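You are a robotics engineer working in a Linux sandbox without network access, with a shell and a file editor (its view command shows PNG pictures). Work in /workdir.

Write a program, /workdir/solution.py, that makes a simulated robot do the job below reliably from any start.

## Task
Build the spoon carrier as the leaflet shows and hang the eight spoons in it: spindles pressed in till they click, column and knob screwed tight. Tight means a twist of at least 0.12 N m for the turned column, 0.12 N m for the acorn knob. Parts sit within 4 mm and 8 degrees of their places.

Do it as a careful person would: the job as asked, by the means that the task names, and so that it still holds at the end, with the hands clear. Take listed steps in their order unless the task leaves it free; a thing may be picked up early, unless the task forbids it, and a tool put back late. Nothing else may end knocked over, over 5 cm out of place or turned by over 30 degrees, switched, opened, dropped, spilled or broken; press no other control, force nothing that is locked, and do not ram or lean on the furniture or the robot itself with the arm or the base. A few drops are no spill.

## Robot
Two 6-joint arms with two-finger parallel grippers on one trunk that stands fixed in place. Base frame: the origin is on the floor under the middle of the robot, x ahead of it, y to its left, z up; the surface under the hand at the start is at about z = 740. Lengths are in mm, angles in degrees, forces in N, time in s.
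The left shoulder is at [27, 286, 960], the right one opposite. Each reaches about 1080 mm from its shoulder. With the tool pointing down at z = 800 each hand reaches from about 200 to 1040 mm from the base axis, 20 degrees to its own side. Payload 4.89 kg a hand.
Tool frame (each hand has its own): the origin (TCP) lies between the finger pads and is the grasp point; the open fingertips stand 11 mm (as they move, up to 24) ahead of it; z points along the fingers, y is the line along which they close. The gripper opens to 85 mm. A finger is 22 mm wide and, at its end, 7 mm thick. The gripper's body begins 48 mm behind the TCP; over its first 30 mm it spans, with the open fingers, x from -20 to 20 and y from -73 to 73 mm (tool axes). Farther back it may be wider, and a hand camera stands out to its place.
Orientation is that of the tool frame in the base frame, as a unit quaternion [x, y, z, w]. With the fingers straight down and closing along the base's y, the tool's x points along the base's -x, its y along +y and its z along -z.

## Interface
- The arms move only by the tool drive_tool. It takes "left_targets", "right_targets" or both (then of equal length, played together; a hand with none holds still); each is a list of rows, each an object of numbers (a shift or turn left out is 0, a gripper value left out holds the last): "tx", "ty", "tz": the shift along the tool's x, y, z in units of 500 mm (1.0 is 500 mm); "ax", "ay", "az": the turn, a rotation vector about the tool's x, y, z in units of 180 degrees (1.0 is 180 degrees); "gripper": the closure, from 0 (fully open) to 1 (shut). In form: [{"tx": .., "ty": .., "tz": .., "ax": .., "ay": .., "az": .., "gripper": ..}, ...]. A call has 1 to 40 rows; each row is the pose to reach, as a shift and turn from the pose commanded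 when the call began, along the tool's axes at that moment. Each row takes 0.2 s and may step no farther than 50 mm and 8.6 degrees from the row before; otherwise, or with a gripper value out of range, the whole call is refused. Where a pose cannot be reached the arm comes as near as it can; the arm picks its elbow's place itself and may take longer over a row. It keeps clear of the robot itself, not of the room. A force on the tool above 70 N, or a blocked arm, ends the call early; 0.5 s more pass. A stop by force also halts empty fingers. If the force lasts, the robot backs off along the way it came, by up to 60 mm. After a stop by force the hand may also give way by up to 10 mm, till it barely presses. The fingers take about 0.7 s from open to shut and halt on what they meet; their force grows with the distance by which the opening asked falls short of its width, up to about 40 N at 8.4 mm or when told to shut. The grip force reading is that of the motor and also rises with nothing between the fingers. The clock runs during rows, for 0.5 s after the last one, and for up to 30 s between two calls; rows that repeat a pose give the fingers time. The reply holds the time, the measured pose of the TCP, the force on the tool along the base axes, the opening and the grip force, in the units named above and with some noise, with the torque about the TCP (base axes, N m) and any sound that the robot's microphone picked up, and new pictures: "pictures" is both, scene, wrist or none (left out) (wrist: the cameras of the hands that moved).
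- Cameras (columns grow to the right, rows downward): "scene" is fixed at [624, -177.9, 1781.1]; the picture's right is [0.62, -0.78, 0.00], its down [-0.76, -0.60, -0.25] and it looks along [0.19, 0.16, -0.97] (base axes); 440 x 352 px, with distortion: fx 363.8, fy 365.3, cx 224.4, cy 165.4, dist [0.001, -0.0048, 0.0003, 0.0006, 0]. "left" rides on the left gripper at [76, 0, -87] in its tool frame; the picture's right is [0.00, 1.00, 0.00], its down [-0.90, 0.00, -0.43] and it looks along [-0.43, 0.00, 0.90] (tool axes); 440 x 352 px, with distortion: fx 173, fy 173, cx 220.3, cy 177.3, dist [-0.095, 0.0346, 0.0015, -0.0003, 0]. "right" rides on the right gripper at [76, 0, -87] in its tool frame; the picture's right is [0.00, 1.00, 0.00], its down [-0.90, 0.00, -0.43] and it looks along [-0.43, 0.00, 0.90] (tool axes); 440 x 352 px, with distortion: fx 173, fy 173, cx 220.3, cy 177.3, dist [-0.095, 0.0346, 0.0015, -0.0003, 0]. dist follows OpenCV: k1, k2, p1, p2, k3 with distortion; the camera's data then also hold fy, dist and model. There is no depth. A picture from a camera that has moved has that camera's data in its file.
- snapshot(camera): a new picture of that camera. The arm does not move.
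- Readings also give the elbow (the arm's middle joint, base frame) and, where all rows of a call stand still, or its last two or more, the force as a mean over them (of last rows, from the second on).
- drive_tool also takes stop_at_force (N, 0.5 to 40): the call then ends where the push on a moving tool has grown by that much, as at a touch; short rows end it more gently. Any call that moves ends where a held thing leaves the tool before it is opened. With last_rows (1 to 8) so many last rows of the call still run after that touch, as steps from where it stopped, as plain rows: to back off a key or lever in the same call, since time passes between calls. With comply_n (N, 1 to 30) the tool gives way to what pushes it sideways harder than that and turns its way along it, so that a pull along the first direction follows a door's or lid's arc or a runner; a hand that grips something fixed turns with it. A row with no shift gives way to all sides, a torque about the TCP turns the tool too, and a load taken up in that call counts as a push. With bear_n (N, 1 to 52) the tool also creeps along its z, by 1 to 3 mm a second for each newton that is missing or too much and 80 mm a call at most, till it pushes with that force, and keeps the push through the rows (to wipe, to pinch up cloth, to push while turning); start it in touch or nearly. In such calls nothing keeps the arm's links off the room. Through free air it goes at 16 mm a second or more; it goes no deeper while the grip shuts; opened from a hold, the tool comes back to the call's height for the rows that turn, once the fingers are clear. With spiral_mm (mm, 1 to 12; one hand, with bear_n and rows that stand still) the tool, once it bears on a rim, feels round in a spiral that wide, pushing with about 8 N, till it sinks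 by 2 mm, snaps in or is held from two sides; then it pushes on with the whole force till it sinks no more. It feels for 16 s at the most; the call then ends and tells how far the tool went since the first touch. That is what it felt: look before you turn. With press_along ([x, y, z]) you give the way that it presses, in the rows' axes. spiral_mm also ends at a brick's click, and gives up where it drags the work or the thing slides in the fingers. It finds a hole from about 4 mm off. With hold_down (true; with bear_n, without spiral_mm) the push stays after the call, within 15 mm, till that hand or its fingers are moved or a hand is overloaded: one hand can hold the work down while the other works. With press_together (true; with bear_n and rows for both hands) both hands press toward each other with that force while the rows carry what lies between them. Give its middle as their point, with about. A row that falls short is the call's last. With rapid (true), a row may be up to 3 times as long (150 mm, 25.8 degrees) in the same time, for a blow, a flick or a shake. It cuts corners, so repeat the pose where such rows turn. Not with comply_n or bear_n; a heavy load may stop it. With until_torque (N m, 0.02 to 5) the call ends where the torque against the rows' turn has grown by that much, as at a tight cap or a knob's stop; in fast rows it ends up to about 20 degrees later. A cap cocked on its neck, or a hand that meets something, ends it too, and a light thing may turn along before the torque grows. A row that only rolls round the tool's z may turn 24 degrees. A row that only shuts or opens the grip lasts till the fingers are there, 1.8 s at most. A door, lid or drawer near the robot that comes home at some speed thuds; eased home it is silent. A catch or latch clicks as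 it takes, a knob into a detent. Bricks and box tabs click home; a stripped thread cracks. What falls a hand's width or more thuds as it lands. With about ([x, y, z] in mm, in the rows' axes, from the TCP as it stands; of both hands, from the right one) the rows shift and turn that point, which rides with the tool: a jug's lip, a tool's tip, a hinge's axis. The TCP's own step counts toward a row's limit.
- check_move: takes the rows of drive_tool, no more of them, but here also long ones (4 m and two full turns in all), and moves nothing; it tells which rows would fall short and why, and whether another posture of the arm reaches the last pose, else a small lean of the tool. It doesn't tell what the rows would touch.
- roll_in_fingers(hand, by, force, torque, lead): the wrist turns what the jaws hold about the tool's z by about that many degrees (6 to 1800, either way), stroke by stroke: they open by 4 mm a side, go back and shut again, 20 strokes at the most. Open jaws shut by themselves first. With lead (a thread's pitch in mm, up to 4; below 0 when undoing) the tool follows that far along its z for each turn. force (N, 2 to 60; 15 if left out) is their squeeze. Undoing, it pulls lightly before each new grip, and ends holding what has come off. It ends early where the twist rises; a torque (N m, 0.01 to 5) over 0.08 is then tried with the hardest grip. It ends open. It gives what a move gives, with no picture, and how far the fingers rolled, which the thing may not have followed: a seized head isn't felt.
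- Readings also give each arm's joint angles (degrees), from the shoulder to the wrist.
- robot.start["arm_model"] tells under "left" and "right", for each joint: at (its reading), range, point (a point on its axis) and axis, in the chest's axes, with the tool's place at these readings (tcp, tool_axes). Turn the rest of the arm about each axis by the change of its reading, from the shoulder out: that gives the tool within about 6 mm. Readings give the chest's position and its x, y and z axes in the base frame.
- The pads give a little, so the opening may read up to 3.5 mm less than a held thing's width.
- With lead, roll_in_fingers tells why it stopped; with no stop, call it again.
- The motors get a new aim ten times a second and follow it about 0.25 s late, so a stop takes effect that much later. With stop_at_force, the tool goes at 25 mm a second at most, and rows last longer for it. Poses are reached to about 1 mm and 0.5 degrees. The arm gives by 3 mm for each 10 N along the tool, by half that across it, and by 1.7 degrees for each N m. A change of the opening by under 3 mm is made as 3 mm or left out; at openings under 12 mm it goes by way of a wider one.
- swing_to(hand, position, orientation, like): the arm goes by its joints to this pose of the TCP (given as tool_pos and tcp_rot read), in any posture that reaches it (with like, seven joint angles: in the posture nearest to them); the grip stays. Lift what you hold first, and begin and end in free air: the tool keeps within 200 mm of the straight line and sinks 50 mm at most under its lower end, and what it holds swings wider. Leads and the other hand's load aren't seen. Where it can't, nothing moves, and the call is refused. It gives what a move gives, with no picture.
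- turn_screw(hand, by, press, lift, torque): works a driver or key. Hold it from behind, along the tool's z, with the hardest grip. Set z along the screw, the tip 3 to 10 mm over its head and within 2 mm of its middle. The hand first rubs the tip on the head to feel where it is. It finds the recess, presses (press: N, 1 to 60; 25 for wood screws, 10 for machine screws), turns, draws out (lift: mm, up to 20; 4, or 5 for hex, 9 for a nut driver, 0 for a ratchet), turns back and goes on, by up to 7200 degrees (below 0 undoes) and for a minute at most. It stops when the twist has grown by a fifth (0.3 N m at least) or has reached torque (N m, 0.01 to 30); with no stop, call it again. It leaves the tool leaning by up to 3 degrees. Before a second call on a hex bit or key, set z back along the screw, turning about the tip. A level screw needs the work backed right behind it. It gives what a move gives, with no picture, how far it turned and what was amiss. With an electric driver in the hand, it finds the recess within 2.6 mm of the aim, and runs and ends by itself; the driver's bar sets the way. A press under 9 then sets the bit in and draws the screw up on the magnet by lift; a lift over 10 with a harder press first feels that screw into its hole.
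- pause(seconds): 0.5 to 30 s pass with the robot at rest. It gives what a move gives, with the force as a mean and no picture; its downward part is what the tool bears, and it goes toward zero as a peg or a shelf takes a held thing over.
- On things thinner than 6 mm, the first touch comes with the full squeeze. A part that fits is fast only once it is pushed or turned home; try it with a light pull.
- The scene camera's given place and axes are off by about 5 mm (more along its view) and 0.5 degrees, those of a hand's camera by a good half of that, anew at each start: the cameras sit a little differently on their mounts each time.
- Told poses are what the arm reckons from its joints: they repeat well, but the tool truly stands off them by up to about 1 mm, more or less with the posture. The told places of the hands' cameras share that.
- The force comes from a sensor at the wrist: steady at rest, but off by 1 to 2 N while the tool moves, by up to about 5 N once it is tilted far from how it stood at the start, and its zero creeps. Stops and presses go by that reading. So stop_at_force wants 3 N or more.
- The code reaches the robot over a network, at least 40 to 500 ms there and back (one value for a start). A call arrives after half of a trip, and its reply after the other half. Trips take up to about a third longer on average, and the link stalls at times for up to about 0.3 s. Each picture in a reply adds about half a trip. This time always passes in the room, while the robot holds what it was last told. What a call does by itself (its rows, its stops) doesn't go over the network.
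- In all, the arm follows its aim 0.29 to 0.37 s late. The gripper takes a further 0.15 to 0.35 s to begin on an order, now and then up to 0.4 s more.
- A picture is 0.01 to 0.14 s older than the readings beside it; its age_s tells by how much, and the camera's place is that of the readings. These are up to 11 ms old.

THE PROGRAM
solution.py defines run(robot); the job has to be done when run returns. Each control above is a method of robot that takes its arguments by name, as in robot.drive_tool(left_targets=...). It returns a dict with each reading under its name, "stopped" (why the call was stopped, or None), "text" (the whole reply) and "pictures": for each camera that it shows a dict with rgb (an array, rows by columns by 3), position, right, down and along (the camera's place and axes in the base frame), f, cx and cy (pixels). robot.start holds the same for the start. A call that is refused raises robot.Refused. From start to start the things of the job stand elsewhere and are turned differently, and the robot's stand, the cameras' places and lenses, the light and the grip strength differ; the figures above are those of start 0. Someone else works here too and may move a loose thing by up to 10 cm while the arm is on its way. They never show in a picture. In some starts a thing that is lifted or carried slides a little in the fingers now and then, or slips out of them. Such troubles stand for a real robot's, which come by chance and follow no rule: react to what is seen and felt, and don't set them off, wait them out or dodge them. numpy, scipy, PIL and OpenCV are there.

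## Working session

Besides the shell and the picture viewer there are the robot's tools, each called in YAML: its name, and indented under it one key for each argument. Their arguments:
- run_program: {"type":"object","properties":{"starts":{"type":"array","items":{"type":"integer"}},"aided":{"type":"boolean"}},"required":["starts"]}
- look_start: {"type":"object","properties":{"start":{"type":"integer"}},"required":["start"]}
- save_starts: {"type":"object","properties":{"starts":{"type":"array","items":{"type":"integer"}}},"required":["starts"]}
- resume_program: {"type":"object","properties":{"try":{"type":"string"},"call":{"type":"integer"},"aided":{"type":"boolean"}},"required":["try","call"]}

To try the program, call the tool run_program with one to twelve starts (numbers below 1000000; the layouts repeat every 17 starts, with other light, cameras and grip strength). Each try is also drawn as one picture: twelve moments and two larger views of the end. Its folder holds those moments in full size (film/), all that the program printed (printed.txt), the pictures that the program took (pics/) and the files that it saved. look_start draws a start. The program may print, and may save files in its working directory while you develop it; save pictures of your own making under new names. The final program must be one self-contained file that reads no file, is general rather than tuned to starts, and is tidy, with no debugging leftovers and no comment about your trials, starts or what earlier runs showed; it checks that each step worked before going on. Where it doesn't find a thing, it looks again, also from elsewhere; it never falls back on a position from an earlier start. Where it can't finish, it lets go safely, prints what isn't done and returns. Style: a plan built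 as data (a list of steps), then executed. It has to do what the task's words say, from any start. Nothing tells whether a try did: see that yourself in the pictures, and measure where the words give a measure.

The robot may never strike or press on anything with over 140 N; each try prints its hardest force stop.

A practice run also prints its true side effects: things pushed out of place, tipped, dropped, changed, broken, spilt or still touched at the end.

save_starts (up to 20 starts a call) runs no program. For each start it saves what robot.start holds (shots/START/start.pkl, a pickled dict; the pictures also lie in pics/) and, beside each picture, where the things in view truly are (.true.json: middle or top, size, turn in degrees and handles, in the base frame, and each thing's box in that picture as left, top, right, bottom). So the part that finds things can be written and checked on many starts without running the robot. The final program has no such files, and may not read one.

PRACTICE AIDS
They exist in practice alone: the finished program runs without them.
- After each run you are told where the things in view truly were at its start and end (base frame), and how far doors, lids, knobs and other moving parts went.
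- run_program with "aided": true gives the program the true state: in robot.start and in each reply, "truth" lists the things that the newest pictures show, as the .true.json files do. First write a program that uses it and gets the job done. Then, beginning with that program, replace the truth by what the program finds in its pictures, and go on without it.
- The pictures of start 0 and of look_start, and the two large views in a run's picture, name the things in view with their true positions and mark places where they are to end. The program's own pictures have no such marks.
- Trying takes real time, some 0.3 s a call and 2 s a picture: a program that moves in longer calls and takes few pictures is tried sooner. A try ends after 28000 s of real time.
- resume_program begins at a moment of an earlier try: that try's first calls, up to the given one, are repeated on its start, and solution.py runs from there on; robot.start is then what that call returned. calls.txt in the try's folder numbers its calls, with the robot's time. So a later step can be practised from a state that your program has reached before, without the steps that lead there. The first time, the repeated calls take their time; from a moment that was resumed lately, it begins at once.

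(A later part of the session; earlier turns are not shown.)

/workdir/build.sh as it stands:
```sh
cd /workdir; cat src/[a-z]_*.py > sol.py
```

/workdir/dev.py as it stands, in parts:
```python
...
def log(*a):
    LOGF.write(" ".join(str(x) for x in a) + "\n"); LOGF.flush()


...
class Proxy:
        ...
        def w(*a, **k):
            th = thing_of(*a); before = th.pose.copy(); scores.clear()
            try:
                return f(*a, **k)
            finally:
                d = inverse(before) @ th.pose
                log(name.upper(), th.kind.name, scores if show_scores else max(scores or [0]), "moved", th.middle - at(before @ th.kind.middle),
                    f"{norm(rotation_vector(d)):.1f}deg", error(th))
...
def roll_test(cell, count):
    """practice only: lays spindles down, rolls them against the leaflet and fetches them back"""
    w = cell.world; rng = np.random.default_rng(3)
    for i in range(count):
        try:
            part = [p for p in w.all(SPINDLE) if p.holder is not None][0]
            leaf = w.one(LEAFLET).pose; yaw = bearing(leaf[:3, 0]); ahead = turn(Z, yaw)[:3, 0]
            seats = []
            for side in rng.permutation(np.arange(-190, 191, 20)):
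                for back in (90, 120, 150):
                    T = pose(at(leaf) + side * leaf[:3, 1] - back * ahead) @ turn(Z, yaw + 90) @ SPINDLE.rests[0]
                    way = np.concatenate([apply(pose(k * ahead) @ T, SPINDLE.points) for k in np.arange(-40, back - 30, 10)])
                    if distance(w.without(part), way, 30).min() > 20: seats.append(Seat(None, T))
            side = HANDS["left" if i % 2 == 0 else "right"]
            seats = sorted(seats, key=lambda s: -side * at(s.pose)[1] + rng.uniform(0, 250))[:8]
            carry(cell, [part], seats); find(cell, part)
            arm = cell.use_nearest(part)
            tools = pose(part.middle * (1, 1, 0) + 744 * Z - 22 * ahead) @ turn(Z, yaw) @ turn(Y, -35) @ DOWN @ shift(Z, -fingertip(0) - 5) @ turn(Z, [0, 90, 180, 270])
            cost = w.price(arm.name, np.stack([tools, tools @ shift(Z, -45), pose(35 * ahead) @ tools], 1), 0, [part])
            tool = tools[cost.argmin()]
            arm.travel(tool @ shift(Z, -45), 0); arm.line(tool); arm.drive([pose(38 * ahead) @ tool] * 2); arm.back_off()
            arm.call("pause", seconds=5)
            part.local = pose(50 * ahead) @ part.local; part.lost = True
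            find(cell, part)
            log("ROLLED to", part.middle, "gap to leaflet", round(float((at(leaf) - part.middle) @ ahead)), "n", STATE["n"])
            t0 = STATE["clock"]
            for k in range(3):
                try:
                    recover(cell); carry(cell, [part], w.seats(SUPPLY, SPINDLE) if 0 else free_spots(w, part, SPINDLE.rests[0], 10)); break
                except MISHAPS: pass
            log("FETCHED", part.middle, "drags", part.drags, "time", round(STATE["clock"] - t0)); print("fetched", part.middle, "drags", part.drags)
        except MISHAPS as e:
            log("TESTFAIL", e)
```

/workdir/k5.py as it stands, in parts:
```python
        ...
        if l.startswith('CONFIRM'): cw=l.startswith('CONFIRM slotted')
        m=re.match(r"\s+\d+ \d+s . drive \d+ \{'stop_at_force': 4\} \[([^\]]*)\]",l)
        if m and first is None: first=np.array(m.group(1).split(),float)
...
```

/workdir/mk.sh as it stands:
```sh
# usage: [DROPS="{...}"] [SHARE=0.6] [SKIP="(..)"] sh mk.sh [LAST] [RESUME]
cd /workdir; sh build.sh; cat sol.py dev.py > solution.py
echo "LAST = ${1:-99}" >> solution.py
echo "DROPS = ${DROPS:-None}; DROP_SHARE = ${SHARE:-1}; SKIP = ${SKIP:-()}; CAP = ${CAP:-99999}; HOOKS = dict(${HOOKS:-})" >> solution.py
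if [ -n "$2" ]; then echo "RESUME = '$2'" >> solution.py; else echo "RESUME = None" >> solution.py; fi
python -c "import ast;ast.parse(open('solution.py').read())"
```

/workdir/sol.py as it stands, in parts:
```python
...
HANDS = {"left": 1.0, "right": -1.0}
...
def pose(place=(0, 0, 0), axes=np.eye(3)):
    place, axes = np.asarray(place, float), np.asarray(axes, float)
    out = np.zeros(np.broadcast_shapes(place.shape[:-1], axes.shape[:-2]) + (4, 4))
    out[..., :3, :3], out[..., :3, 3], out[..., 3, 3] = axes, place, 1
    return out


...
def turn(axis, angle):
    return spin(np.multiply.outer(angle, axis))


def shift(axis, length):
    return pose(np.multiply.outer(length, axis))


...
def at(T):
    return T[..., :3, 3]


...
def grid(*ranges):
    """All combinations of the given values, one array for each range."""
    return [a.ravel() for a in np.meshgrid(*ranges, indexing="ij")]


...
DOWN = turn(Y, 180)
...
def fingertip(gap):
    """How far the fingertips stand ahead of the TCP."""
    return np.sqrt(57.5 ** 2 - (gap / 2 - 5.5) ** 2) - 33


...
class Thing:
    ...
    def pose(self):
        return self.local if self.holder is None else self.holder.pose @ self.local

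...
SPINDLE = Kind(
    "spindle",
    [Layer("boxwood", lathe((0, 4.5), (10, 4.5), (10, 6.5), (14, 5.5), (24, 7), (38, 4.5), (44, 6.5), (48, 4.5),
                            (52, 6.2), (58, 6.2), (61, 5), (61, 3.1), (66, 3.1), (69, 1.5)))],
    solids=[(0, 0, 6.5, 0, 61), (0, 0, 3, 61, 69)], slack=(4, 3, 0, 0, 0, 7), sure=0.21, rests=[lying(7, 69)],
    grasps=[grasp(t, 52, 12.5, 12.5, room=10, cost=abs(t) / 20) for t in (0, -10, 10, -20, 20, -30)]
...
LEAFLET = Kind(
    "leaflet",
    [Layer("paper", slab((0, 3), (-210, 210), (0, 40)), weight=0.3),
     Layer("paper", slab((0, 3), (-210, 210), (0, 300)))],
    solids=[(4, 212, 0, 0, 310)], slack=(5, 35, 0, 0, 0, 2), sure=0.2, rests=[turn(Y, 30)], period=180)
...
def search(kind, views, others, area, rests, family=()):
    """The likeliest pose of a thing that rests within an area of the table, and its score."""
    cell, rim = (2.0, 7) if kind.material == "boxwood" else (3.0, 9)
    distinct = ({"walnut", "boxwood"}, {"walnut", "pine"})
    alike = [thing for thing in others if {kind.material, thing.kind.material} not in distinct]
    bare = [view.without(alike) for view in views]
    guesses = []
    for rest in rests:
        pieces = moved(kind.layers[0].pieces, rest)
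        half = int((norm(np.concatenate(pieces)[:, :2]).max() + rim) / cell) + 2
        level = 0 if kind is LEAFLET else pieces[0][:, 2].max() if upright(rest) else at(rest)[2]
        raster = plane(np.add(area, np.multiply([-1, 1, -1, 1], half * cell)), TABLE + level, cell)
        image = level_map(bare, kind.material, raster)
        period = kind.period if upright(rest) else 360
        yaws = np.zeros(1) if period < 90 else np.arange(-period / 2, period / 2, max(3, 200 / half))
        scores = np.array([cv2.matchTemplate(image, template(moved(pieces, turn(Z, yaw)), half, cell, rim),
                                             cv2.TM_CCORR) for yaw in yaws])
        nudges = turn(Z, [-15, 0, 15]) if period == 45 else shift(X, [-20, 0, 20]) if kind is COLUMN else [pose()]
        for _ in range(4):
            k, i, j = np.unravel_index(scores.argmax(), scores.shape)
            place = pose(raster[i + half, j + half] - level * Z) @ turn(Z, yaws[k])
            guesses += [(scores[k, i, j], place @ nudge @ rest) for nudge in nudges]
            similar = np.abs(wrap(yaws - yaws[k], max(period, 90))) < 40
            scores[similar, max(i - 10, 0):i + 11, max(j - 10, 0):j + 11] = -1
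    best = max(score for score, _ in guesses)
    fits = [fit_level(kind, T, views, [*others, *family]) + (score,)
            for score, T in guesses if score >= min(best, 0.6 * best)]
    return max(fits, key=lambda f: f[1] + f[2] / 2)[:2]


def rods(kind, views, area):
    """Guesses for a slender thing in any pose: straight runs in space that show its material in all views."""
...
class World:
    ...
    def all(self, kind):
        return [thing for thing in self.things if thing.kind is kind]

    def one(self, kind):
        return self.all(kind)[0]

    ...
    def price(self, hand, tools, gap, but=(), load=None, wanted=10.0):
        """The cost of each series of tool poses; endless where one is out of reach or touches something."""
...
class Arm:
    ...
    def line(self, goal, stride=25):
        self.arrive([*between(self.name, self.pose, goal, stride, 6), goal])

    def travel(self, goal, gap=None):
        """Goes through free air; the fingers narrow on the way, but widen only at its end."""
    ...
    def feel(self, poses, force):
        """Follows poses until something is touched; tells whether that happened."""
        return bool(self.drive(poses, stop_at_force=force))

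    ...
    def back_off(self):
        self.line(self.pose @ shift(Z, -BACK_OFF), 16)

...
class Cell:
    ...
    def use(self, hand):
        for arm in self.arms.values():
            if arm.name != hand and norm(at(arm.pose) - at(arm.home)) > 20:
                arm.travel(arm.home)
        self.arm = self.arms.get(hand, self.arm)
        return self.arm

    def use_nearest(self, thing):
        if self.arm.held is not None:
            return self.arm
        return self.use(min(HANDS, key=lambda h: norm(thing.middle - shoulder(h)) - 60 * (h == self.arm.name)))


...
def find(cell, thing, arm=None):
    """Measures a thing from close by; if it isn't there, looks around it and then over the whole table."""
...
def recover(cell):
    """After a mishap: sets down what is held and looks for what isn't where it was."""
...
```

```bash
cd /workdir; for d in runs/056*; do echo $d; grep "^ROLLED\|^FETCHED\|^TESTFAIL\|^TROUBLE\|^DRAG\|^FIND spindle [0-9]" $d/log.txt | sed -e 's/ err .*//' -e 's/ <.*//' | cut -c1-110 | head -70; done
```

```text
runs/056_start161
FIND spindle 0.49 moved [ 0.3 -0.9  1.4] 0.6deg
FIND spindle 0.51 moved [-0.4 -0.2  0.1] 0.4deg
FIND spindle 0.49 moved [-32.5   2.4   0. ] 2.2deg
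ROLLED to [ 950.3 -115.8  747. ] gap to leaflet 133 n 86
FIND spindle 0.45 moved [-0.4 -0.1  0. ] 0.5deg
FETCHED [795.4 175.3 746.9] drags 0 time 44
FIND spindle 0.5 moved [ 1.3 -0.4  0.9] 0.9deg
TROUBLE the spindle isn't where it was
TESTFAIL the spindle isn't where it was
FIND spindle 0.46 moved [ 0.8 -2.5  1.9] 0.4deg
FIND spindle 0.48 moved [-0.1 -2.8 -0.4] 0.7deg
TROUBLE the right arm was held up on its way
TESTFAIL the right arm was held up on its way
runs/056_start5003
FIND spindle 0.5 moved [-1.8  2.9  0.2] 179.9deg
FIND spindle 0.45 moved [1.2 1.8 0. ] 179.9deg
TROUBLE the right arm was held up on its way
TESTFAIL the right arm was held up on its way
TROUBLE drive_tool was refused: row 1 steps farther than a row can; nothing moved
TESTFAIL drive_tool was refused: row 1 steps farther than a row can; nothing moved
FIND spindle 0.55 moved [0.6 0.  0.6] 179.8deg
FIND spindle 0.44 moved [-0.9  0.4 -1.1] 59.7deg
FIND spindle 0.49 moved [-43.7  73.7   0. ] 1.1deg
ROLLED to [1000.1  185.9  747. ] gap to leaflet 88 n 134
DRAG spindle [1000.1  185.9  747. ]
DRAGGED to [992.8 106.8 747. ]
FIND spindle 0.45 moved [ 7.  20.3  0. ] 0.7deg
DRAG spindle [999.8 127.2 747. ]
DRAGGED to [997.5  88.7 747. ]
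FIND spindle 0.47 moved [2.2 2.6 0. ] 0.1deg
FIND spindle 0.48 moved [-0.2 -0.2  0. ] 0.3deg
FETCHED [ 795.3 -199.8  747.4] drags 2 time 178
runs/056_start5010
FIND spindle 0.55 moved [-3.5  3.6  0.7] 0.7deg
FIND spindle 0.47 moved [ 1.1 -0.6  0. ] 75.0deg
FIND spindle 0.52 moved [-30.3   0.9   0. ] 3.3deg
ROLLED to [1022.6  162.   747. ] gap to leaflet 69 n 84
FIND spindle 0.53 moved [ 0.  -0.1  0. ] 0.0deg
FETCHED [794.8 300.5 747.5] drags 0 time 43
FIND spindle 0.51 moved [-3.4  4.   0.6] 0.9deg
FIND spindle 0.44 moved [ 1.  -0.5  0.1] 75.5deg
FIND spindle 0.5 moved [-19.7   1.2   0. ] 4.3deg
ROLLED to [1033.4  161.9  747. ] gap to leaflet 58 n 157
FIND spindle 0.52 moved [-0.5  0.2  0. ] 0.5deg
FETCHED [794.8 174.2 747. ] drags 0 time 40
TROUBLE no way was found to take a spindle to its place
TESTFAIL no way was found to take a spindle to its place
runs/056_start5014
FIND spindle 0.5 moved [ 0.6  1.5 -0.1] 1.0deg
FIND spindle 0.49 moved [-30.   6.   0.] 2.6deg
ROLLED to [927.9  19.2 747. ] gap to leaflet 131 n 64
FIND spindle 0.5 moved [0.5 0.2 0. ] 0.0deg
FETCHED [870.4   0.2 747.1] drags 0 time 34
FIND spindle 0.47 moved [-4.2 -0.8  0.2] 1.3deg
FIND spindle 0.46 moved [ 1.5 -0.2 -5. ] 179.7deg
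FIND spindle 0.4 moved [-26.9   4.9   0. ] 2.3deg
ROLLED to [975.6 -73.4 747. ] gap to leaflet 66 n 137
FIND spindle 0.37 moved [-1.   0.4  0. ] 0.8deg
FETCHED [819.6 200.5 747. ] drags 0 time 54
FIND spindle 0.49 moved [-2.2 -4.1  0.4] 0.7deg
FIND spindle 0.5 moved [0.1 0.  0. ] 0.4deg
FIND spindle 0.48 moved [-32.5   5.    0. ] 2.2deg
ROLLED to [941.9  94.7 747. ] gap to leaflet 132 n 218
FIND spindle 0.48 moved [0.3 0.6 0. ] 0.3deg
FETCHED [820.6 100.4 747.6] drags 0 time 38
```

```bash
cd /workdir; for d in runs/056_start161 runs/056_start5003; do grep -B9 -A12 "TROUBLE the right arm was held" $d/log.txt | cut -c1-170; echo; done
```

```text
  179 look
  180 382s r drive 21  [ 942.5 -144.4  855.4] lean18 F [-0.2  0.5 -0.1] Tz0.01 gap 84.8
  181 384s r drive 3  [ 943.6 -146.6  840.2] lean21 F [-0.4  1.   0.2] Tz0.00 gap 84.8
  182 look
  locate spindle [ 931.3 -136.2  747. ] tilt 90 0.47 
FIND spindle 0.48 moved [-0.1 -2.8 -0.4] 0.7deg err [ 0.3 -0.2  1. ] tilt 90/91
  183 390s r drive 16  [ 868.6 -130.   811.5] lean34 F [ 5.4  1.7 12.1] Tz0.21 gap 0.0
  184 391s r drive 1  [ 867.9 -130.3  811.8] lean34 F [10.1  3.7 23.5] Tz0.42 gap 0.0
  185 392s r drive 2  [ 881.8 -134.3  799.3] lean32 F [0.1 1.4 0. ] Tz0.02 gap 0.0
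TROUBLE the right arm was held up on its way < _run_code <module> run <module> roll_test travel arrive
TESTFAIL the right arm was held up on its way

  locate spindle [ 922.1 -181.4  747. ] tilt 90 0.44 
FIND spindle 0.45 moved [1.2 1.8 0. ] 179.9deg err [1.1 0.6 1. ] tilt 90/91
  68 166s r drive 21  [ 849.7 -105.6  829.7] lean35 F [ 0.5 -1.6 -0.6] Tz0.04 gap 0.0
  69 171s r drive 21  [ 846.8 -111.1  838.4] lean32 F [-0.1 -2.   0.1] Tz0.14 gap 0.0
  70 176s r drive 21  [ 855.4 -167.3  825.2] lean32 F [ 0.6  5.2 30.8] Tz0.33 gap 0.0
  71 178s r drive 4  [ 866.3 -179.   829.4] lean34 F [ 1.5 -1.5  3.5] Tz0.20 gap 0.0 STOP stopped in row 4 (right hand): the arm was blocked (hand on something outside); 
     TEXT ['stops so far=1']
  72 180s r drive 3  [ 856.7 -161.9  823.4] lean32 F [10.7 -1.1 22.1] Tz-0.06 gap 0.0
     TEXT ['stops so far=1']
TROUBLE the right arm was held up on its way < _run_code <module> run <module> roll_test travel arrive
TESTFAIL the right arm was held up on its way
  73 188s r drive 21  [ 505.5 -441.1  984.6] lean13 F [ 0.  -0.6  0.2] Tz-0.01 gap 0.0
     TEXT ['stops so far=1']
  74 drive_tool REFUSED row 1 steps farther than a row can; nothing moved
TROUBLE drive_tool was refused: row 1 steps farther than a row can; nothing moved < roll_test carry use travel arrive drive call
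TESTFAIL drive_tool was refused: row 1 steps farther than a row can; nothing moved
  75 192s r drive 5  [ 430.7 -519.7 1060. ] lean0 F [ 0.2 -0.2 -0.7] Tz-0.01 gap 0.0
     TEXT ['stops so far=1']
PICK spindle left grasp 11 [914.1 269.4 781.5] -> [844.4  75.6 747. ] None
  76 196s l drive 18  [909.1 329.6 828.4] lean58 F [-1.4 -1.1  1.5] Tz0.17 gap 24.8
     TEXT ['stops so far=1']
  77 look
```

```bash
cd /workdir; python - <<'EOF'
s=open('dev.py').read()
i=s.index("            arm = cell.use_nearest(part)\n            tools = pose(part.middle * (1, 1, 0)"); j=s.index('            log("ROLLED to"')
s=s[:i]+'''            for _ in range(4):
                gap = float((at(leaf) - part.middle) @ ahead)
                if gap < 14: break
                push = min(gap - 7, 75) + 12
                head, lean, roll = grid((-50, -30, -15, 0, 15, 30, 50), (35, 45, 55), (0, 90, 180, 270))
                tools = pose(part.middle * (1, 1, 0) + 744 * Z - 22 * ahead) @ turn(Z, yaw + head) @ turn(Y, -lean) @ DOWN @ shift(Z, -fingertip(0) - 9) @ turn(Z, roll)
                costs = np.array([w.price(h, np.stack([tools, tools @ shift(Z, -45), pose(push * ahead) @ tools, pose(push * ahead) @ tools @ shift(Z, -45)], 1), 0, [part, w.one(LEAFLET)]) + np.abs(head) / 10 for h in HANDS])
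                if not np.isfinite(costs.min()): log("NOPUSH"); break
                h, k = np.unravel_index(costs.argmin(), costs.shape); arm, tool = cell.use(list(HANDS)[h]), tools[k]
                arm.travel(tool @ shift(Z, -45), 0); arm.line(tool); arm.feel(pose(np.linspace(0, push, 20)[:, None] * ahead) @ tool, 6); arm.back_off()
                part.local = pose((push - 12) * ahead) @ part.local; part.lost = True
                find(cell, part)
'''+s[j:]
s=s.replace("            part = [p for p in w.all(SPINDLE) if p.holder is not None][0]\n","            recover(cell); part = [p for p in w.all(SPINDLE) if p.holder is not None][0]\n")
s=s.replace('side = HANDS["left" if i % 2 == 0 else "right"]','side = 1')
open('dev.py','w').write(s)
EOF
SKIP="(1,2,3,4,5)" CAP=2500 HOOKS="[(6,'cell.world.site=np.array([700.,0,740]);roll_test(cell,3);raise Capped')]" sh mk.sh 6
```

```text
(no output)
```

run_program:
  starts: [161,5010,5014,5016]
  aided: true

```text
start 161: the program ran to its end; ended at 494 s after 239 calls; force stops 0; side effects: none; picture: runs/057_start161/film.png
truly, at the start (base frame, mm): round foot middle [947.0, 19.0, 766.0], turned -78.0 degrees; slotted wheel middle [717.0, 314.0, 751.0], turned 153.0 degrees; small wheel middle [715.0, 41.0, 751.0], turned 37.0 degrees; boxwood spoon middle [776.0, -198.0, 829.0], turned -71.0 degrees; boxwood spoon middle [794.0, -251.0, 829.0], turned -71.0 degrees; boxwood spoon middle [812.0, -304.0, 829.0], turned -71.0 degrees; boxwood spoon middle [830.0, -357.0, 829.0], turned -71.0 degrees; boxwood spoon middle [829.0, -179.0, 829.0], turned -71.0 degrees; boxwood spoon middle [847.0, -232.0, 829.0], turned -71.0 degrees; boxwood spoon middle [865.0, -285.0, 829.0], turned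 -71.0 degrees; boxwood spoon middle [883.0, -338.0, 829.0], turned -71.0 degrees; turned column middle [1004.0, 239.0, 755.0], turned -24.0 degrees; acorn knob middle [737.0, -75.0, 753.0], turned -42.0 degrees; turned spindle middle [903.0, 264.0, 781.0], turned -94.0 degrees; turned spindle middle [901.0, 227.0, 781.0], turned -94.0 degrees; turned spindle middle [899.0, 189.0, 781.0], turned -94.0 degrees
truly, at the end (base frame, mm): round foot middle [947.0, 19.0, 766.0], turned -78.0 degrees; slotted wheel middle [717.0, 314.0, 751.0], turned 153.0 degrees; small wheel middle [715.0, 41.0, 751.0], turned 37.0 degrees; boxwood spoon middle [776.0, -198.0, 829.0], turned -71.0 degrees; boxwood spoon middle [794.0, -251.0, 829.0], turned -71.0 degrees; boxwood spoon middle [812.0, -304.0, 829.0], turned -71.0 degrees; boxwood spoon middle [830.0, -357.0, 829.0], turned -71.0 degrees; boxwood spoon middle [829.0, -179.0, 829.0], turned -71.0 degrees; boxwood spoon middle [847.0, -232.0, 829.0], turned -71.0 degrees; boxwood spoon middle [865.0, -285.0, 829.0], turned -71.0 degrees; boxwood spoon middle [883.0, -338.0, 829.0], turned -71.0 degrees; turned column middle [1004.0, 239.0, 755.0], turned -24.0 degrees; turned spindle middle [770.0, 174.0, 746.0], turned -48.0 degrees; turned spindle middle [820.0, 125.0, 746.0], turned -45.0 degrees; turned spindle middle [899.0, 189.0, 781.0], turned -94.0 degrees; turned spindle middle [897.0, 152.0, 781.0], turned -94.0 degrees
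fetched [770.  174.2 747. ] drags 0
fetched [870.2 -74.5 746.6] drags 0
fetched [819.8 125.4 746.8] drags 0
hook ended

start 5010: the program ran to its end; ended at 1002 s after 478 calls; force stops 0; side effects: none; picture: runs/057_start5010/film.png
truly, at the start (base frame, mm): round foot middle [886.0, 68.0, 766.0], turned -116.0 degrees; slotted wheel middle [701.0, 472.0, 751.0], turned 34.0 degrees; small wheel middle [697.0, 217.0, 751.0], turned 71.0 degrees; boxwood spoon middle [828.0, -126.0, 829.0], turned -107.0 degrees; boxwood spoon middle [812.0, -180.0, 829.0], turned -107.0 degrees; boxwood spoon middle [796.0, -233.0, 829.0], turned -107.0 degrees; boxwood spoon middle [780.0, -287.0, 829.0], turned -107.0 degrees; boxwood spoon middle [882.0, -142.0, 829.0], turned -107.0 degrees; boxwood spoon middle [865.0, -196.0, 829.0], turned -107.0 degrees; boxwood spoon middle [849.0, -249.0, 829.0], turned -107.0 degrees; boxwood spoon middle [833.0, -303.0, 829.0], turned -107.0 degrees; turned column middle [1059.0, 303.0, 755.0], turned 140.0 degrees; acorn knob middle [980.0, -101.0, 753.0], turned -42.0 degrees; turned spindle middle [884.0, 365.0, 781.0], turned -89.0 degrees; turned spindle middle [885.0, 327.0, 781.0], turned -89.0 degrees; turned spindle middle [885.0, 289.0, 781.0], turned -89.0 degrees
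truly, at the end (base frame, mm): round foot middle [886.0, 68.0, 766.0], turned -116.0 degrees; slotted wheel middle [701.0, 472.0, 751.0], turned 34.0 degrees; small wheel middle [697.0, 217.0, 751.0], turned 71.0 degrees; boxwood spoon middle [828.0, -126.0, 829.0], turned -107.0 degrees; boxwood spoon middle [812.0, -180.0, 829.0], turned -107.0 degrees; boxwood spoon middle [796.0, -233.0, 829.0], turned -107.0 degrees; boxwood spoon middle [780.0, -287.0, 829.0], turned -107.0 degrees; boxwood spoon middle [882.0, -142.0, 829.0], turned -107.0 degrees; boxwood spoon middle [865.0, -196.0, 829.0], turned -107.0 degrees; boxwood spoon middle [849.0, -249.0, 829.0], turned -107.0 degrees; boxwood spoon middle [833.0, -303.0, 829.0], turned -107.0 degrees; turned column middle [1059.0, 303.0, 755.0], turned 140.0 degrees; acorn knob middle [980.0, -101.0, 753.0], turned -42.0 degrees; turned spindle middle [791.0, 300.0, 746.0], turned -1.0 degrees; turned spindle middle [895.0, 175.0, 746.0], turned -89.0 degrees; turned spindle middle [886.0, 251.0, 781.0], turned -89.0 degrees
fetched [795.5 299.8 746.9] drags 0
fetched [795.  151.  746.9] drags 2
fetched [895.  174.9 747.6] drags 1
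hook ended

start 5014: the program ran to its end; ended at 903 s after 402 calls; force stops 0; side effects: none; picture: runs/057_start5014/film.png
truly, at the start (base frame, mm): round foot middle [715.0, -196.0, 766.0], turned -84.0 degrees; slotted wheel middle [706.0, 359.0, 751.0], turned -103.0 degrees; small wheel middle [680.0, 125.0, 751.0], turned 21.0 degrees; boxwood spoon middle [828.0, -233.0, 829.0], turned -90.0 degrees; boxwood spoon middle [828.0, -289.0, 829.0], turned -90.0 degrees; boxwood spoon middle [828.0, -345.0, 829.0], turned -90.0 degrees; boxwood spoon middle [828.0, -401.0, 829.0], turned -90.0 degrees; boxwood spoon middle [884.0, -233.0, 829.0], turned -90.0 degrees; boxwood spoon middle [884.0, -289.0, 829.0], turned -90.0 degrees; boxwood spoon middle [884.0, -345.0, 829.0], turned -90.0 degrees; boxwood spoon middle [884.0, -401.0, 829.0], turned -90.0 degrees; turned column middle [855.0, 353.0, 771.0], turned 129.0 degrees; acorn knob middle [871.0, -120.0, 753.0], turned -69.0 degrees; turned spindle middle [888.0, 301.0, 781.0], turned -81.0 degrees; turned spindle middle [894.0, 264.0, 781.0], turned -81.0 degrees; turned spindle middle [900.0, 226.0, 781.0], turned -81.0 degrees
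truly, at the end (base frame, mm): round foot middle [715.0, -196.0, 766.0], turned -84.0 degrees; slotted wheel middle [706.0, 359.0, 751.0], turned -103.0 degrees; small wheel middle [680.0, 125.0, 751.0], turned 21.0 degrees; boxwood spoon middle [828.0, -233.0, 829.0], turned -90.0 degrees; boxwood spoon middle [828.0, -289.0, 829.0], turned -90.0 degrees; boxwood spoon middle [828.0, -345.0, 829.0], turned -90.0 degrees; boxwood spoon middle [828.0, -401.0, 829.0], turned -90.0 degrees; boxwood spoon middle [884.0, -233.0, 829.0], turned -90.0 degrees; boxwood spoon middle [884.0, -289.0, 829.0], turned -90.0 degrees; boxwood spoon middle [884.0, -345.0, 829.0], turned -90.0 degrees; boxwood spoon middle [884.0, -401.0, 829.0], turned -90.0 degrees; turned column middle [856.0, 356.0, 771.0], turned 75.0 degrees; acorn knob middle [871.0, -120.0, 753.0], turned -69.0 degrees; turned spindle middle [795.0, 227.0, 746.0], turned -4.0 degrees; turned spindle middle [816.0, 126.0, 746.0], turned -176.0 degrees; turned spindle middle [900.0, 226.0, 781.0], turned -81.0 degrees
fetched [795.7 225.4 746.9] drags 1
fetched [895.1  -0.2 748.3] drags 1
fetched [819.9 124.9 747.7] drags 0
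hook ended

start 5016: the program ran to its end; ended at 2005 s after 888 calls; force stops 0; side effects: none; picture: runs/057_start5016/film.png
truly, at the start (base frame, mm): round foot middle [844.0, -57.0, 766.0], turned 92.0 degrees; slotted wheel middle [726.0, 386.0, 751.0], turned 88.0 degrees; small wheel middle [694.0, 228.0, 751.0], turned -87.0 degrees; boxwood spoon middle [771.0, -227.0, 829.0], turned -89.0 degrees; boxwood spoon middle [773.0, -283.0, 829.0], turned -89.0 degrees; boxwood spoon middle [774.0, -339.0, 829.0], turned -89.0 degrees; boxwood spoon middle [776.0, -395.0, 829.0], turned -89.0 degrees; boxwood spoon middle [827.0, -226.0, 829.0], turned -89.0 degrees; boxwood spoon middle [829.0, -282.0, 829.0], turned -89.0 degrees; boxwood spoon middle [830.0, -338.0, 829.0], turned -89.0 degrees; boxwood spoon middle [832.0, -394.0, 829.0], turned -89.0 degrees; turned column middle [925.0, 119.0, 755.0], turned -171.0 degrees; acorn knob middle [976.0, -137.0, 753.0], turned 142.0 degrees; turned spindle middle [914.0, 298.0, 781.0], turned -117.0 degrees; turned spindle middle [897.0, 264.0, 781.0], turned -117.0 degrees; turned spindle middle [879.0, 230.0, 781.0], turned -117.0 degrees
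truly, at the end (base frame, mm): round foot middle [844.0, -57.0, 766.0], turned 92.0 degrees; slotted wheel middle [726.0, 386.0, 751.0], turned 88.0 degrees; small wheel middle [694.0, 228.0, 751.0], turned -87.0 degrees; boxwood spoon middle [771.0, -227.0, 829.0], turned -89.0 degrees; boxwood spoon middle [773.0, -283.0, 829.0], turned -89.0 degrees; boxwood spoon middle [774.0, -339.0, 829.0], turned -89.0 degrees; boxwood spoon middle [776.0, -395.0, 829.0], turned -89.0 degrees; boxwood spoon middle [827.0, -226.0, 829.0], turned -89.0 degrees; boxwood spoon middle [829.0, -282.0, 829.0], turned -89.0 degrees; boxwood spoon middle [830.0, -338.0, 829.0], turned -89.0 degrees; boxwood spoon middle [832.0, -394.0, 829.0], turned -89.0 degrees; turned column middle [925.0, 119.0, 755.0], turned -171.0 degrees; acorn knob middle [976.0, -137.0, 753.0], turned 142.0 degrees; turned spindle middle [816.0, 275.0, 746.0], turned 176.0 degrees; turned spindle middle [869.0, 449.0, 746.0], turned 0.0 degrees; turned spindle middle [879.0, 230.0, 781.0], turned -117.0 degrees
fetched [820.4 275.4 748.3] drags 25
fetched [796.1 150.6 747.3] drags 2
fetched [869.6 450.  746.7] drags 0
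hook ended
```

```bash
cd /workdir; for d in runs/057*; do echo $d; grep "^ROLLED\|^FETCHED\|^TESTFAIL\|^TROUBLE\|^DRAG \|NOPUSH" $d/log.txt | sed -e 's/ err .*//' -e 's/ <.*//' | cut -c1-110 | head -50; done
```

```text
runs/057_start161
NOPUSH
ROLLED to [ 938.9 -116.9  747. ] gap to leaflet 144 n 86
FETCHED [770.  174.2 747. ] drags 0 time 39
NOPUSH
ROLLED to [ 929.  -153.4  747. ] gap to leaflet 151 n 150
FETCHED [870.2 -74.5 746.6] drags 0 time 40
NOPUSH
ROLLED to [ 954.  -220.1  747. ] gap to leaflet 120 n 219
FETCHED [819.8 125.4 746.8] drags 0 time 43
runs/057_start5010
ROLLED to [1046.6  161.6  747. ] gap to leaflet 45 n 137
FETCHED [795.5 299.8 746.9] drags 0 time 43
ROLLED to [1053.1  163.   747. ] gap to leaflet 39 n 268
DRAG spindle [1053.1  163.   747. ]
DRAG spindle [1050.6  161.6  747. ]
FETCHED [795.  151.  746.9] drags 2 time 133
ROLLED to [1051.7  160.7  747. ] gap to leaflet 40 n 440
DRAG spindle [1051.7  160.7  747. ]
FETCHED [895.  174.9 747.6] drags 1 time 89
runs/057_start5014
ROLLED to [1031.     2.3  747. ] gap to leaflet 27 n 117
DRAG spindle [1031.     2.3  747. ]
FETCHED [795.7 225.4 746.9] drags 1 time 105
ROLLED to [1030.7    4.9  747. ] gap to leaflet 28 n 237
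DRAG spindle [1030.7    4.9  747. ]
FETCHED [895.1  -0.2 748.3] drags 1 time 91
ROLLED to [1039.    84.7  747. ] gap to leaflet 35 n 380
FETCHED [819.9 124.9 747.7] drags 0 time 54
runs/057_start5016
ROLLED to [1023.5   41.8  747. ] gap to leaflet 48 n 115
DRAG spindle [1023.5   41.8  747. ]
DRAG spindle [1019.5   42.2  747. ]
DRAG spindle [1019.4   42.3  747. ]
DRAG spindle [1015.2   28.5  747. ]
DRAG spindle [1015.5   28.5  747. ]
DRAG spindle [1012.4   27.9  747. ]
DRAG spindle [1009.7   29.7  747. ]
DRAG spindle [1016.6   32.7  747. ]
DRAG spindle [1013.3   26.3  747. ]
DRAG spindle [1013.8   26.1  747. ]
DRAG spindle [1028.1   33.8  747. ]
DRAG spindle [1052.1   43.9  747. ]
DRAG spindle [1049.7   39.1  747. ]
DRAG spindle [1044.7   41.   747. ]
DRAG spindle [1036.9   41.2  747. ]
DRAG spindle [1034.1   40.2  747. ]
TROUBLE the spindle didn't get to its place
DRAG spindle [1034.6   40.4  747. ]
DRAG spindle [1034.2   40.1  747. ]
DRAG spindle [1017.4   39.1  747. ]
DRAG spindle [1021.5   39.6  747. ]
DRAG spindle [1021.3   39.5  747. ]
DRAG spindle [1019.5   37.2  747. ]
DRAG spindle [1019.5   37.8  747. ]
DRAG spindle [1015.7   38.4  747. ]
DRAG spindle [1013.5   36.7  747. ]
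FETCHED [820.4 275.4 748.3] drags 25 time 1244
ROLLED to [1017.8   42.8  747. ] gap to leaflet 53 n 716
DRAG spindle [1017.8   42.8  747. ]
DRAG spindle [1015.8   38.7  747. ]
FETCHED [796.1 150.6 747.3] drags 2 time 148
ROLLED to [997.1  40.7 747. ] gap to leaflet 74 n 869
FETCHED [869.6 450.  746.7] drags 0 time 41
```

```bash
cd /workdir; for d in runs/057_start5016 runs/057_start5014 runs/057_start5010; do grep -A9 "^DRAG " $d/log.txt | grep "^DRAG\|stop_at_force" | sed -e "s/STOP stopped.*/STOP/" -e "s/'stop_at_force'/sf/" | cut -c1-120 | head -60; done
```

```text
DRAG spindle [1023.5   41.8  747. ]
  118 243s l drive 6 {sf: 4} [1016.1   41.7  777.7] lean42 F [ 0.3 -0.7  1.3] Tz0.13 gap 0.0 STOP
  119 247s l drive 20 {sf: 20} [984.3  65.8 775.3] lean42 F [ 0.1 -1.   0.7] Tz0.13 gap 0.0
DRAGGED to [991.7  65.9 747. ]
DRAG spindle [1019.5   42.2  747. ]
  138 292s l drive 6 {sf: 4} [1009.8   41.9  777.3] lean42 F [-0.7 -1.3  2. ] Tz0.18 gap 0.0 STOP
  139 297s l drive 20 {sf: 20} [978.1  65.8 774.5] lean42 F [ 0.2 -0.3  0.7] Tz0.08 gap 0.0
DRAGGED to [987.8  66.1 747. ]
DRAG spindle [1019.4   42.3  747. ]
  158 342s l drive 6 {sf: 4} [1014.2   48.7  773.4] lean42 F [-0.5 -0.9  1.1] Tz0.12 gap 0.0 STOP
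  159 346s l drive 20 {sf: 20} [966.3 -15.9 770.8] lean42 F [-0.2 -1.4 -0.2] Tz0.14 gap 0.0
DRAGGED to [971.5 -22.3 747. ]
DRAG spindle [1015.2   28.5  747. ]
  178 386s l drive 6 {sf: 4} [1009.1   29.9  777.3] lean42 F [-0.4 -0.9  0.2] Tz0.13 gap 0.0 STOP
  179 391s l drive 20 {sf: 20} [988.4  63.2 775.4] lean42 F [-1.  -0.8  0.9] Tz0.11 gap 0.0
DRAGGED to [994.5  61.8 747. ]
DRAG spindle [1015.5   28.5  747. ]
  199 440s l drive 6 {sf: 4} [1007.9   34.   777.2] lean42 F [-1.2 -1.4  1.5] Tz0.22 gap 0.0 STOP
  200 445s l drive 20 {sf: 20} [969.5  43.5 775.2] lean42 F [ 0.2 -1.1  0.5] Tz0.14 gap 0.0
DRAGGED to [977.1  38.  747. ]
DRAG spindle [1012.4   27.9  747. ]
  221 496s l drive 6 {sf: 4} [1001.3   35.1  773.3] lean42 F [-0.3 -1.6  1.2] Tz0.15 gap 0.0 STOP
  222 500s l drive 20 {sf: 20} [968.8  58.4 771.2] lean42 F [ 0.4 -1.7  0.1] Tz0.11 gap 0.0
DRAGGED to [979.9  51.2 747. ]
DRAG spindle [1009.7   29.7  747. ]
  242 550s l drive 6 {sf: 4} [997.9  32.7 773.2] lean42 F [-0.3 -0.9  2.1] Tz0.13 gap 0.0 STOP
  243 554s l drive 20 {sf: 20} [977.3  66.8 770.8] lean42 F [-0.6 -1.2  0.2] Tz0.16 gap 0.0
DRAGGED to [989.1  63.8 747. ]
DRAG spindle [1016.6   32.7  747. ]
  263 604s l drive 6 {sf: 4} [1006.3   32.5  773.7] lean42 F [-0.3 -0.7  0.9] Tz0.11 gap 0.0 STOP
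  264 609s l drive 20 {sf: 20} [957.9 -31.2 771.3] lean42 F [-1.  -0.5  0.3] Tz0.10 gap 0.0
DRAGGED to [968.2 -31.  747. ]
DRAG spindle [1013.3   26.3  747. ]
  284 654s l drive 6 {sf: 4} [1002.    30.7  776.7] lean42 F [-0.3 -1.   1.5] Tz0.15 gap 0.0 STOP
  285 659s l drive 20 {sf: 20} [970.4  54.7 774.6] lean42 F [ 0.3 -1.8 -0.1] Tz0.19 gap 0.0
DRAGGED to [981.7  50.3 747. ]
DRAG spindle [1013.8   26.1  747. ]
  306 711s l drive 6 {sf: 4} [1008.5   32.9  777.3] lean42 F [ 0.  -1.9  0.4] Tz0.16 gap 0.0 STOP
  307 716s l drive 20 {sf: 20} [1003.    72.4  775.5] lean42 F [ 0.6 -2.   0.2] Tz0.13 gap 0.0
DRAGGED to [1008.3   65.6  747. ]
DRAG spindle [1028.1   33.8  747. ]
  328 768s l drive 6 {sf: 4} [1010.6   54.9  772.8] lean42 F [-0.5 -0.9  1.2] Tz0.15 gap 0.0 STOP
  329 772s l drive 20 {sf: 20} [983.5  84.2 771.1] lean42 F [-0.1 -0.1 -0.3] Tz0.07 gap 0.0
DRAGGED to [1001.    63.1  747. ]
DRAG spindle [1052.1   43.9  747. ]
  351 826s l drive 6 {sf: 4} [1032.8   69.8  772.8] lean42 F [-0.2 -2.   1.3] Tz0.23 gap 0.0 STOP
  352 831s l drive 20 {sf: 20} [974.1  16.  770.4] lean42 F [ 0.4 -1.5  0.8] Tz0.17 gap 0.0
DRAGGED to [993.4  -9.9 747. ]
DRAG spindle [1049.7   39.1  747. ]
  373 882s l drive 6 {sf: 4} [1030.3   59.5  772.4] lean42 F [-0.4 -0.7  1.3] Tz0.11 gap 0.0 STOP
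  374 886s l drive 20 {sf: 20} [1014.1   96.5  769.9] lean42 F [ 0.1 -1.   0.9] Tz0.16 gap 0.0
DRAGGED to [1033.5   76.1  747. ]
DRAG spindle [1044.7   41.   747. ]
  394 930s l drive 6 {sf: 4} [1028.5   64.1  772.3] lean42 F [-0.6 -0.8  1.4] Tz0.12 gap 0.0 STOP
  395 935s l drive 20 {sf: 20} [950.6  80.6 770.5] lean42 F [ 0.1 -1.6  0.9] Tz0.21 gap 0.0
DRAGGED to [966.8  57.5 747. ]
DRAG spindle [1036.9   41.2  747. ]
  415 984s l drive 6 {sf: 4} [1022.7   62.5  775.4] lean42 F [-1.1 -0.7  1.7] Tz0.15 gap 0.0 STOP
  416 990s l drive 20 {sf: 20} [936.2 -47.2 773.3] lean42 F [-0.1 -0.8  0.2] Tz0.12 gap 0.0
DRAGGED to [950.4 -68.5 747. ]
DRAG spindle [1031.     2.3  747. ]
  121 292s l drive 6 {sf: 4} [1023.4    4.8  778.5] lean42 F [ 0.5 -0.4  1.9] Tz0.00 gap 0.0 STOP
  122 296s l drive 20 {sf: 20} [1025.3   84.5  776.1] lean42 F [ 0.9 -1.   0.8] Tz0.02 gap 0.0
DRAGGED to [1032.9   82.   747. ]
DRAG spindle [1030.7    4.9  747. ]
  241 552s l drive 6 {sf: 4} [1024.4    7.9  778.4] lean42 F [ 1.2 -0.7  1.8] Tz-0.03 gap 0.0 STOP
  242 557s l drive 20 {sf: 20} [944.6   8.4 776.5] lean42 F [ 1.4 -0.3  0.2] Tz-0.06 gap 0.0
DRAGGED to [950.9   5.4 747. ]
DRAG spindle [1053.1  163.   747. ]
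  271 564s l drive 6 {sf: 4} [1044.9  162.7  777.4] lean42 F [ 1.2 -1.   0.6] Tz0.08 gap 0.0 STOP
  272 568s l drive 20 {sf: 20} [976.5 123.  775.3] lean42 F [ 2.  -0.7 -0.4] Tz0.06 gap 0.0
DRAGGED to [984.7 123.3 747. ]
DRAG spindle [1050.6  161.6  747. ]
  291 614s l drive 6 {sf: 4} [1040.2  165.9  773.2] lean42 F [ 1.  -1.   0.4] Tz0.05 gap 0.0 STOP
  292 619s l drive 20 {sf: 20} [962.9 186.6 770.1] lean42 F [ 1.4 -1.3  0. ] Tz0.06 gap 0.0
DRAGGED to [973.3 182.3 747. ]
DRAG spindle [1051.7  160.7  747. ]
  443 926s l drive 6 {sf: 4} [1044.1  161.2  777.4] lean42 F [ 1.7 -0.9  0.2] Tz0.08 gap 0.0 STOP
  444 931s l drive 20 {sf: 20} [1018.2  131.1  775.2] lean42 F [ 1.9 -0.8 -0.4] Tz0.08 gap 0.0
DRAGGED to [1025.8  130.6  747. ]
```

```bash
cd /workdir; for d in runs/057_start5016 runs/057_start5014; do grep "stop_at_force': 6\|^FIND spindle [0-9]\|^ROLLED" $d/log.txt | sed -e "s/STOP stopped in row/STOP/" -e "s/'stop_at_force'/sf/" -e "s/ err .*//" -e "s/ (left.*//"| cut -c1-120 | head -12; done
```

```text
FIND spindle 0.43 moved [3.8 1.1 1.9] 1.4deg
  48 106s l drive 20 {sf: 6} [977.9  38.9 772.2] lean45 F [-0.4 -1.3  2.4] Tz0.14 gap 0.0 STOP 18
FIND spindle 0.45 moved [-36.3  -2.1   0. ] 1.3deg
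  65 136s l drive 20 {sf: 6} [986.2  49.6 773.5] lean35 F [ 1.1 -1.1  0.3] Tz0.09 gap 0.0 STOP 10
FIND spindle 0.47 moved [-63.4  -3.9   0. ] 0.1deg
  82 168s l drive 20 {sf: 6} [995.9  50.3 774.9] lean35 F [ 0.  -2.3  1.2] Tz0.16 gap 0.0 STOP 12
FIND spindle 0.48 moved [-55.8  -4.    0. ] 0.1deg
  99 201s l drive 20 {sf: 6} [1001.4   49.9  774.4] lean35 F [-0.9 -1.8  2.7] Tz0.11 gap 0.0 STOP 12
FIND spindle 0.53 moved [-40.7  -2.6   0. ] 1.3deg
ROLLED to [1023.5   41.8  747. ] gap to leaflet 48 n 115
FIND spindle 0.5 moved [ 27.8 -23.6   0. ] 0.6deg
FIND spindle 0.5 moved [ 31.6 -23.9   0. ] 0.4deg
FIND spindle 0.51 moved [-0.9  2.3  0.1] 0.9deg
  47 114s l drive 20 {sf: 6} [898.3  27.  771.2] lean45 F [ 0.9 -0.7  0.5] Tz0.02 gap 0.0 STOP 11
FIND spindle 0.49 moved [-65.1  12.3   0. ] 0.4deg
  66 152s l drive 20 {sf: 6} [922.  21. 768.] lean45 F [ 0.5 -1.3  0.5] Tz0.10 gap 0.0 STOP 14
FIND spindle 0.46 moved [-33.6   8.4   0. ] 4.1deg
  88 208s l drive 20 {sf: 6} [945.6  18.2 770.9] lean45 F [ 0.5 -0.9  0.4] Tz0.06 gap 0.0 STOP 10
FIND spindle 0.39 moved [-58.8  12.    0. ] 0.9deg
  107 253s l drive 20 {sf: 6} [1010.5    4.4  768.6] lean45 F [ 0.4 -0.4  2.5] Tz0.03 gap 0.0 STOP 20
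FIND spindle 0.44 moved [-14.2   4.5   0. ] 3.8deg
ROLLED to [1031.     2.3  747. ] gap to leaflet 27 n 117
FIND spindle 0.47 moved [ -3.9 -76.6   0. ] 5.9deg
FIND spindle 0.49 moved [0.2 0.1 0. ] 0.0deg
```

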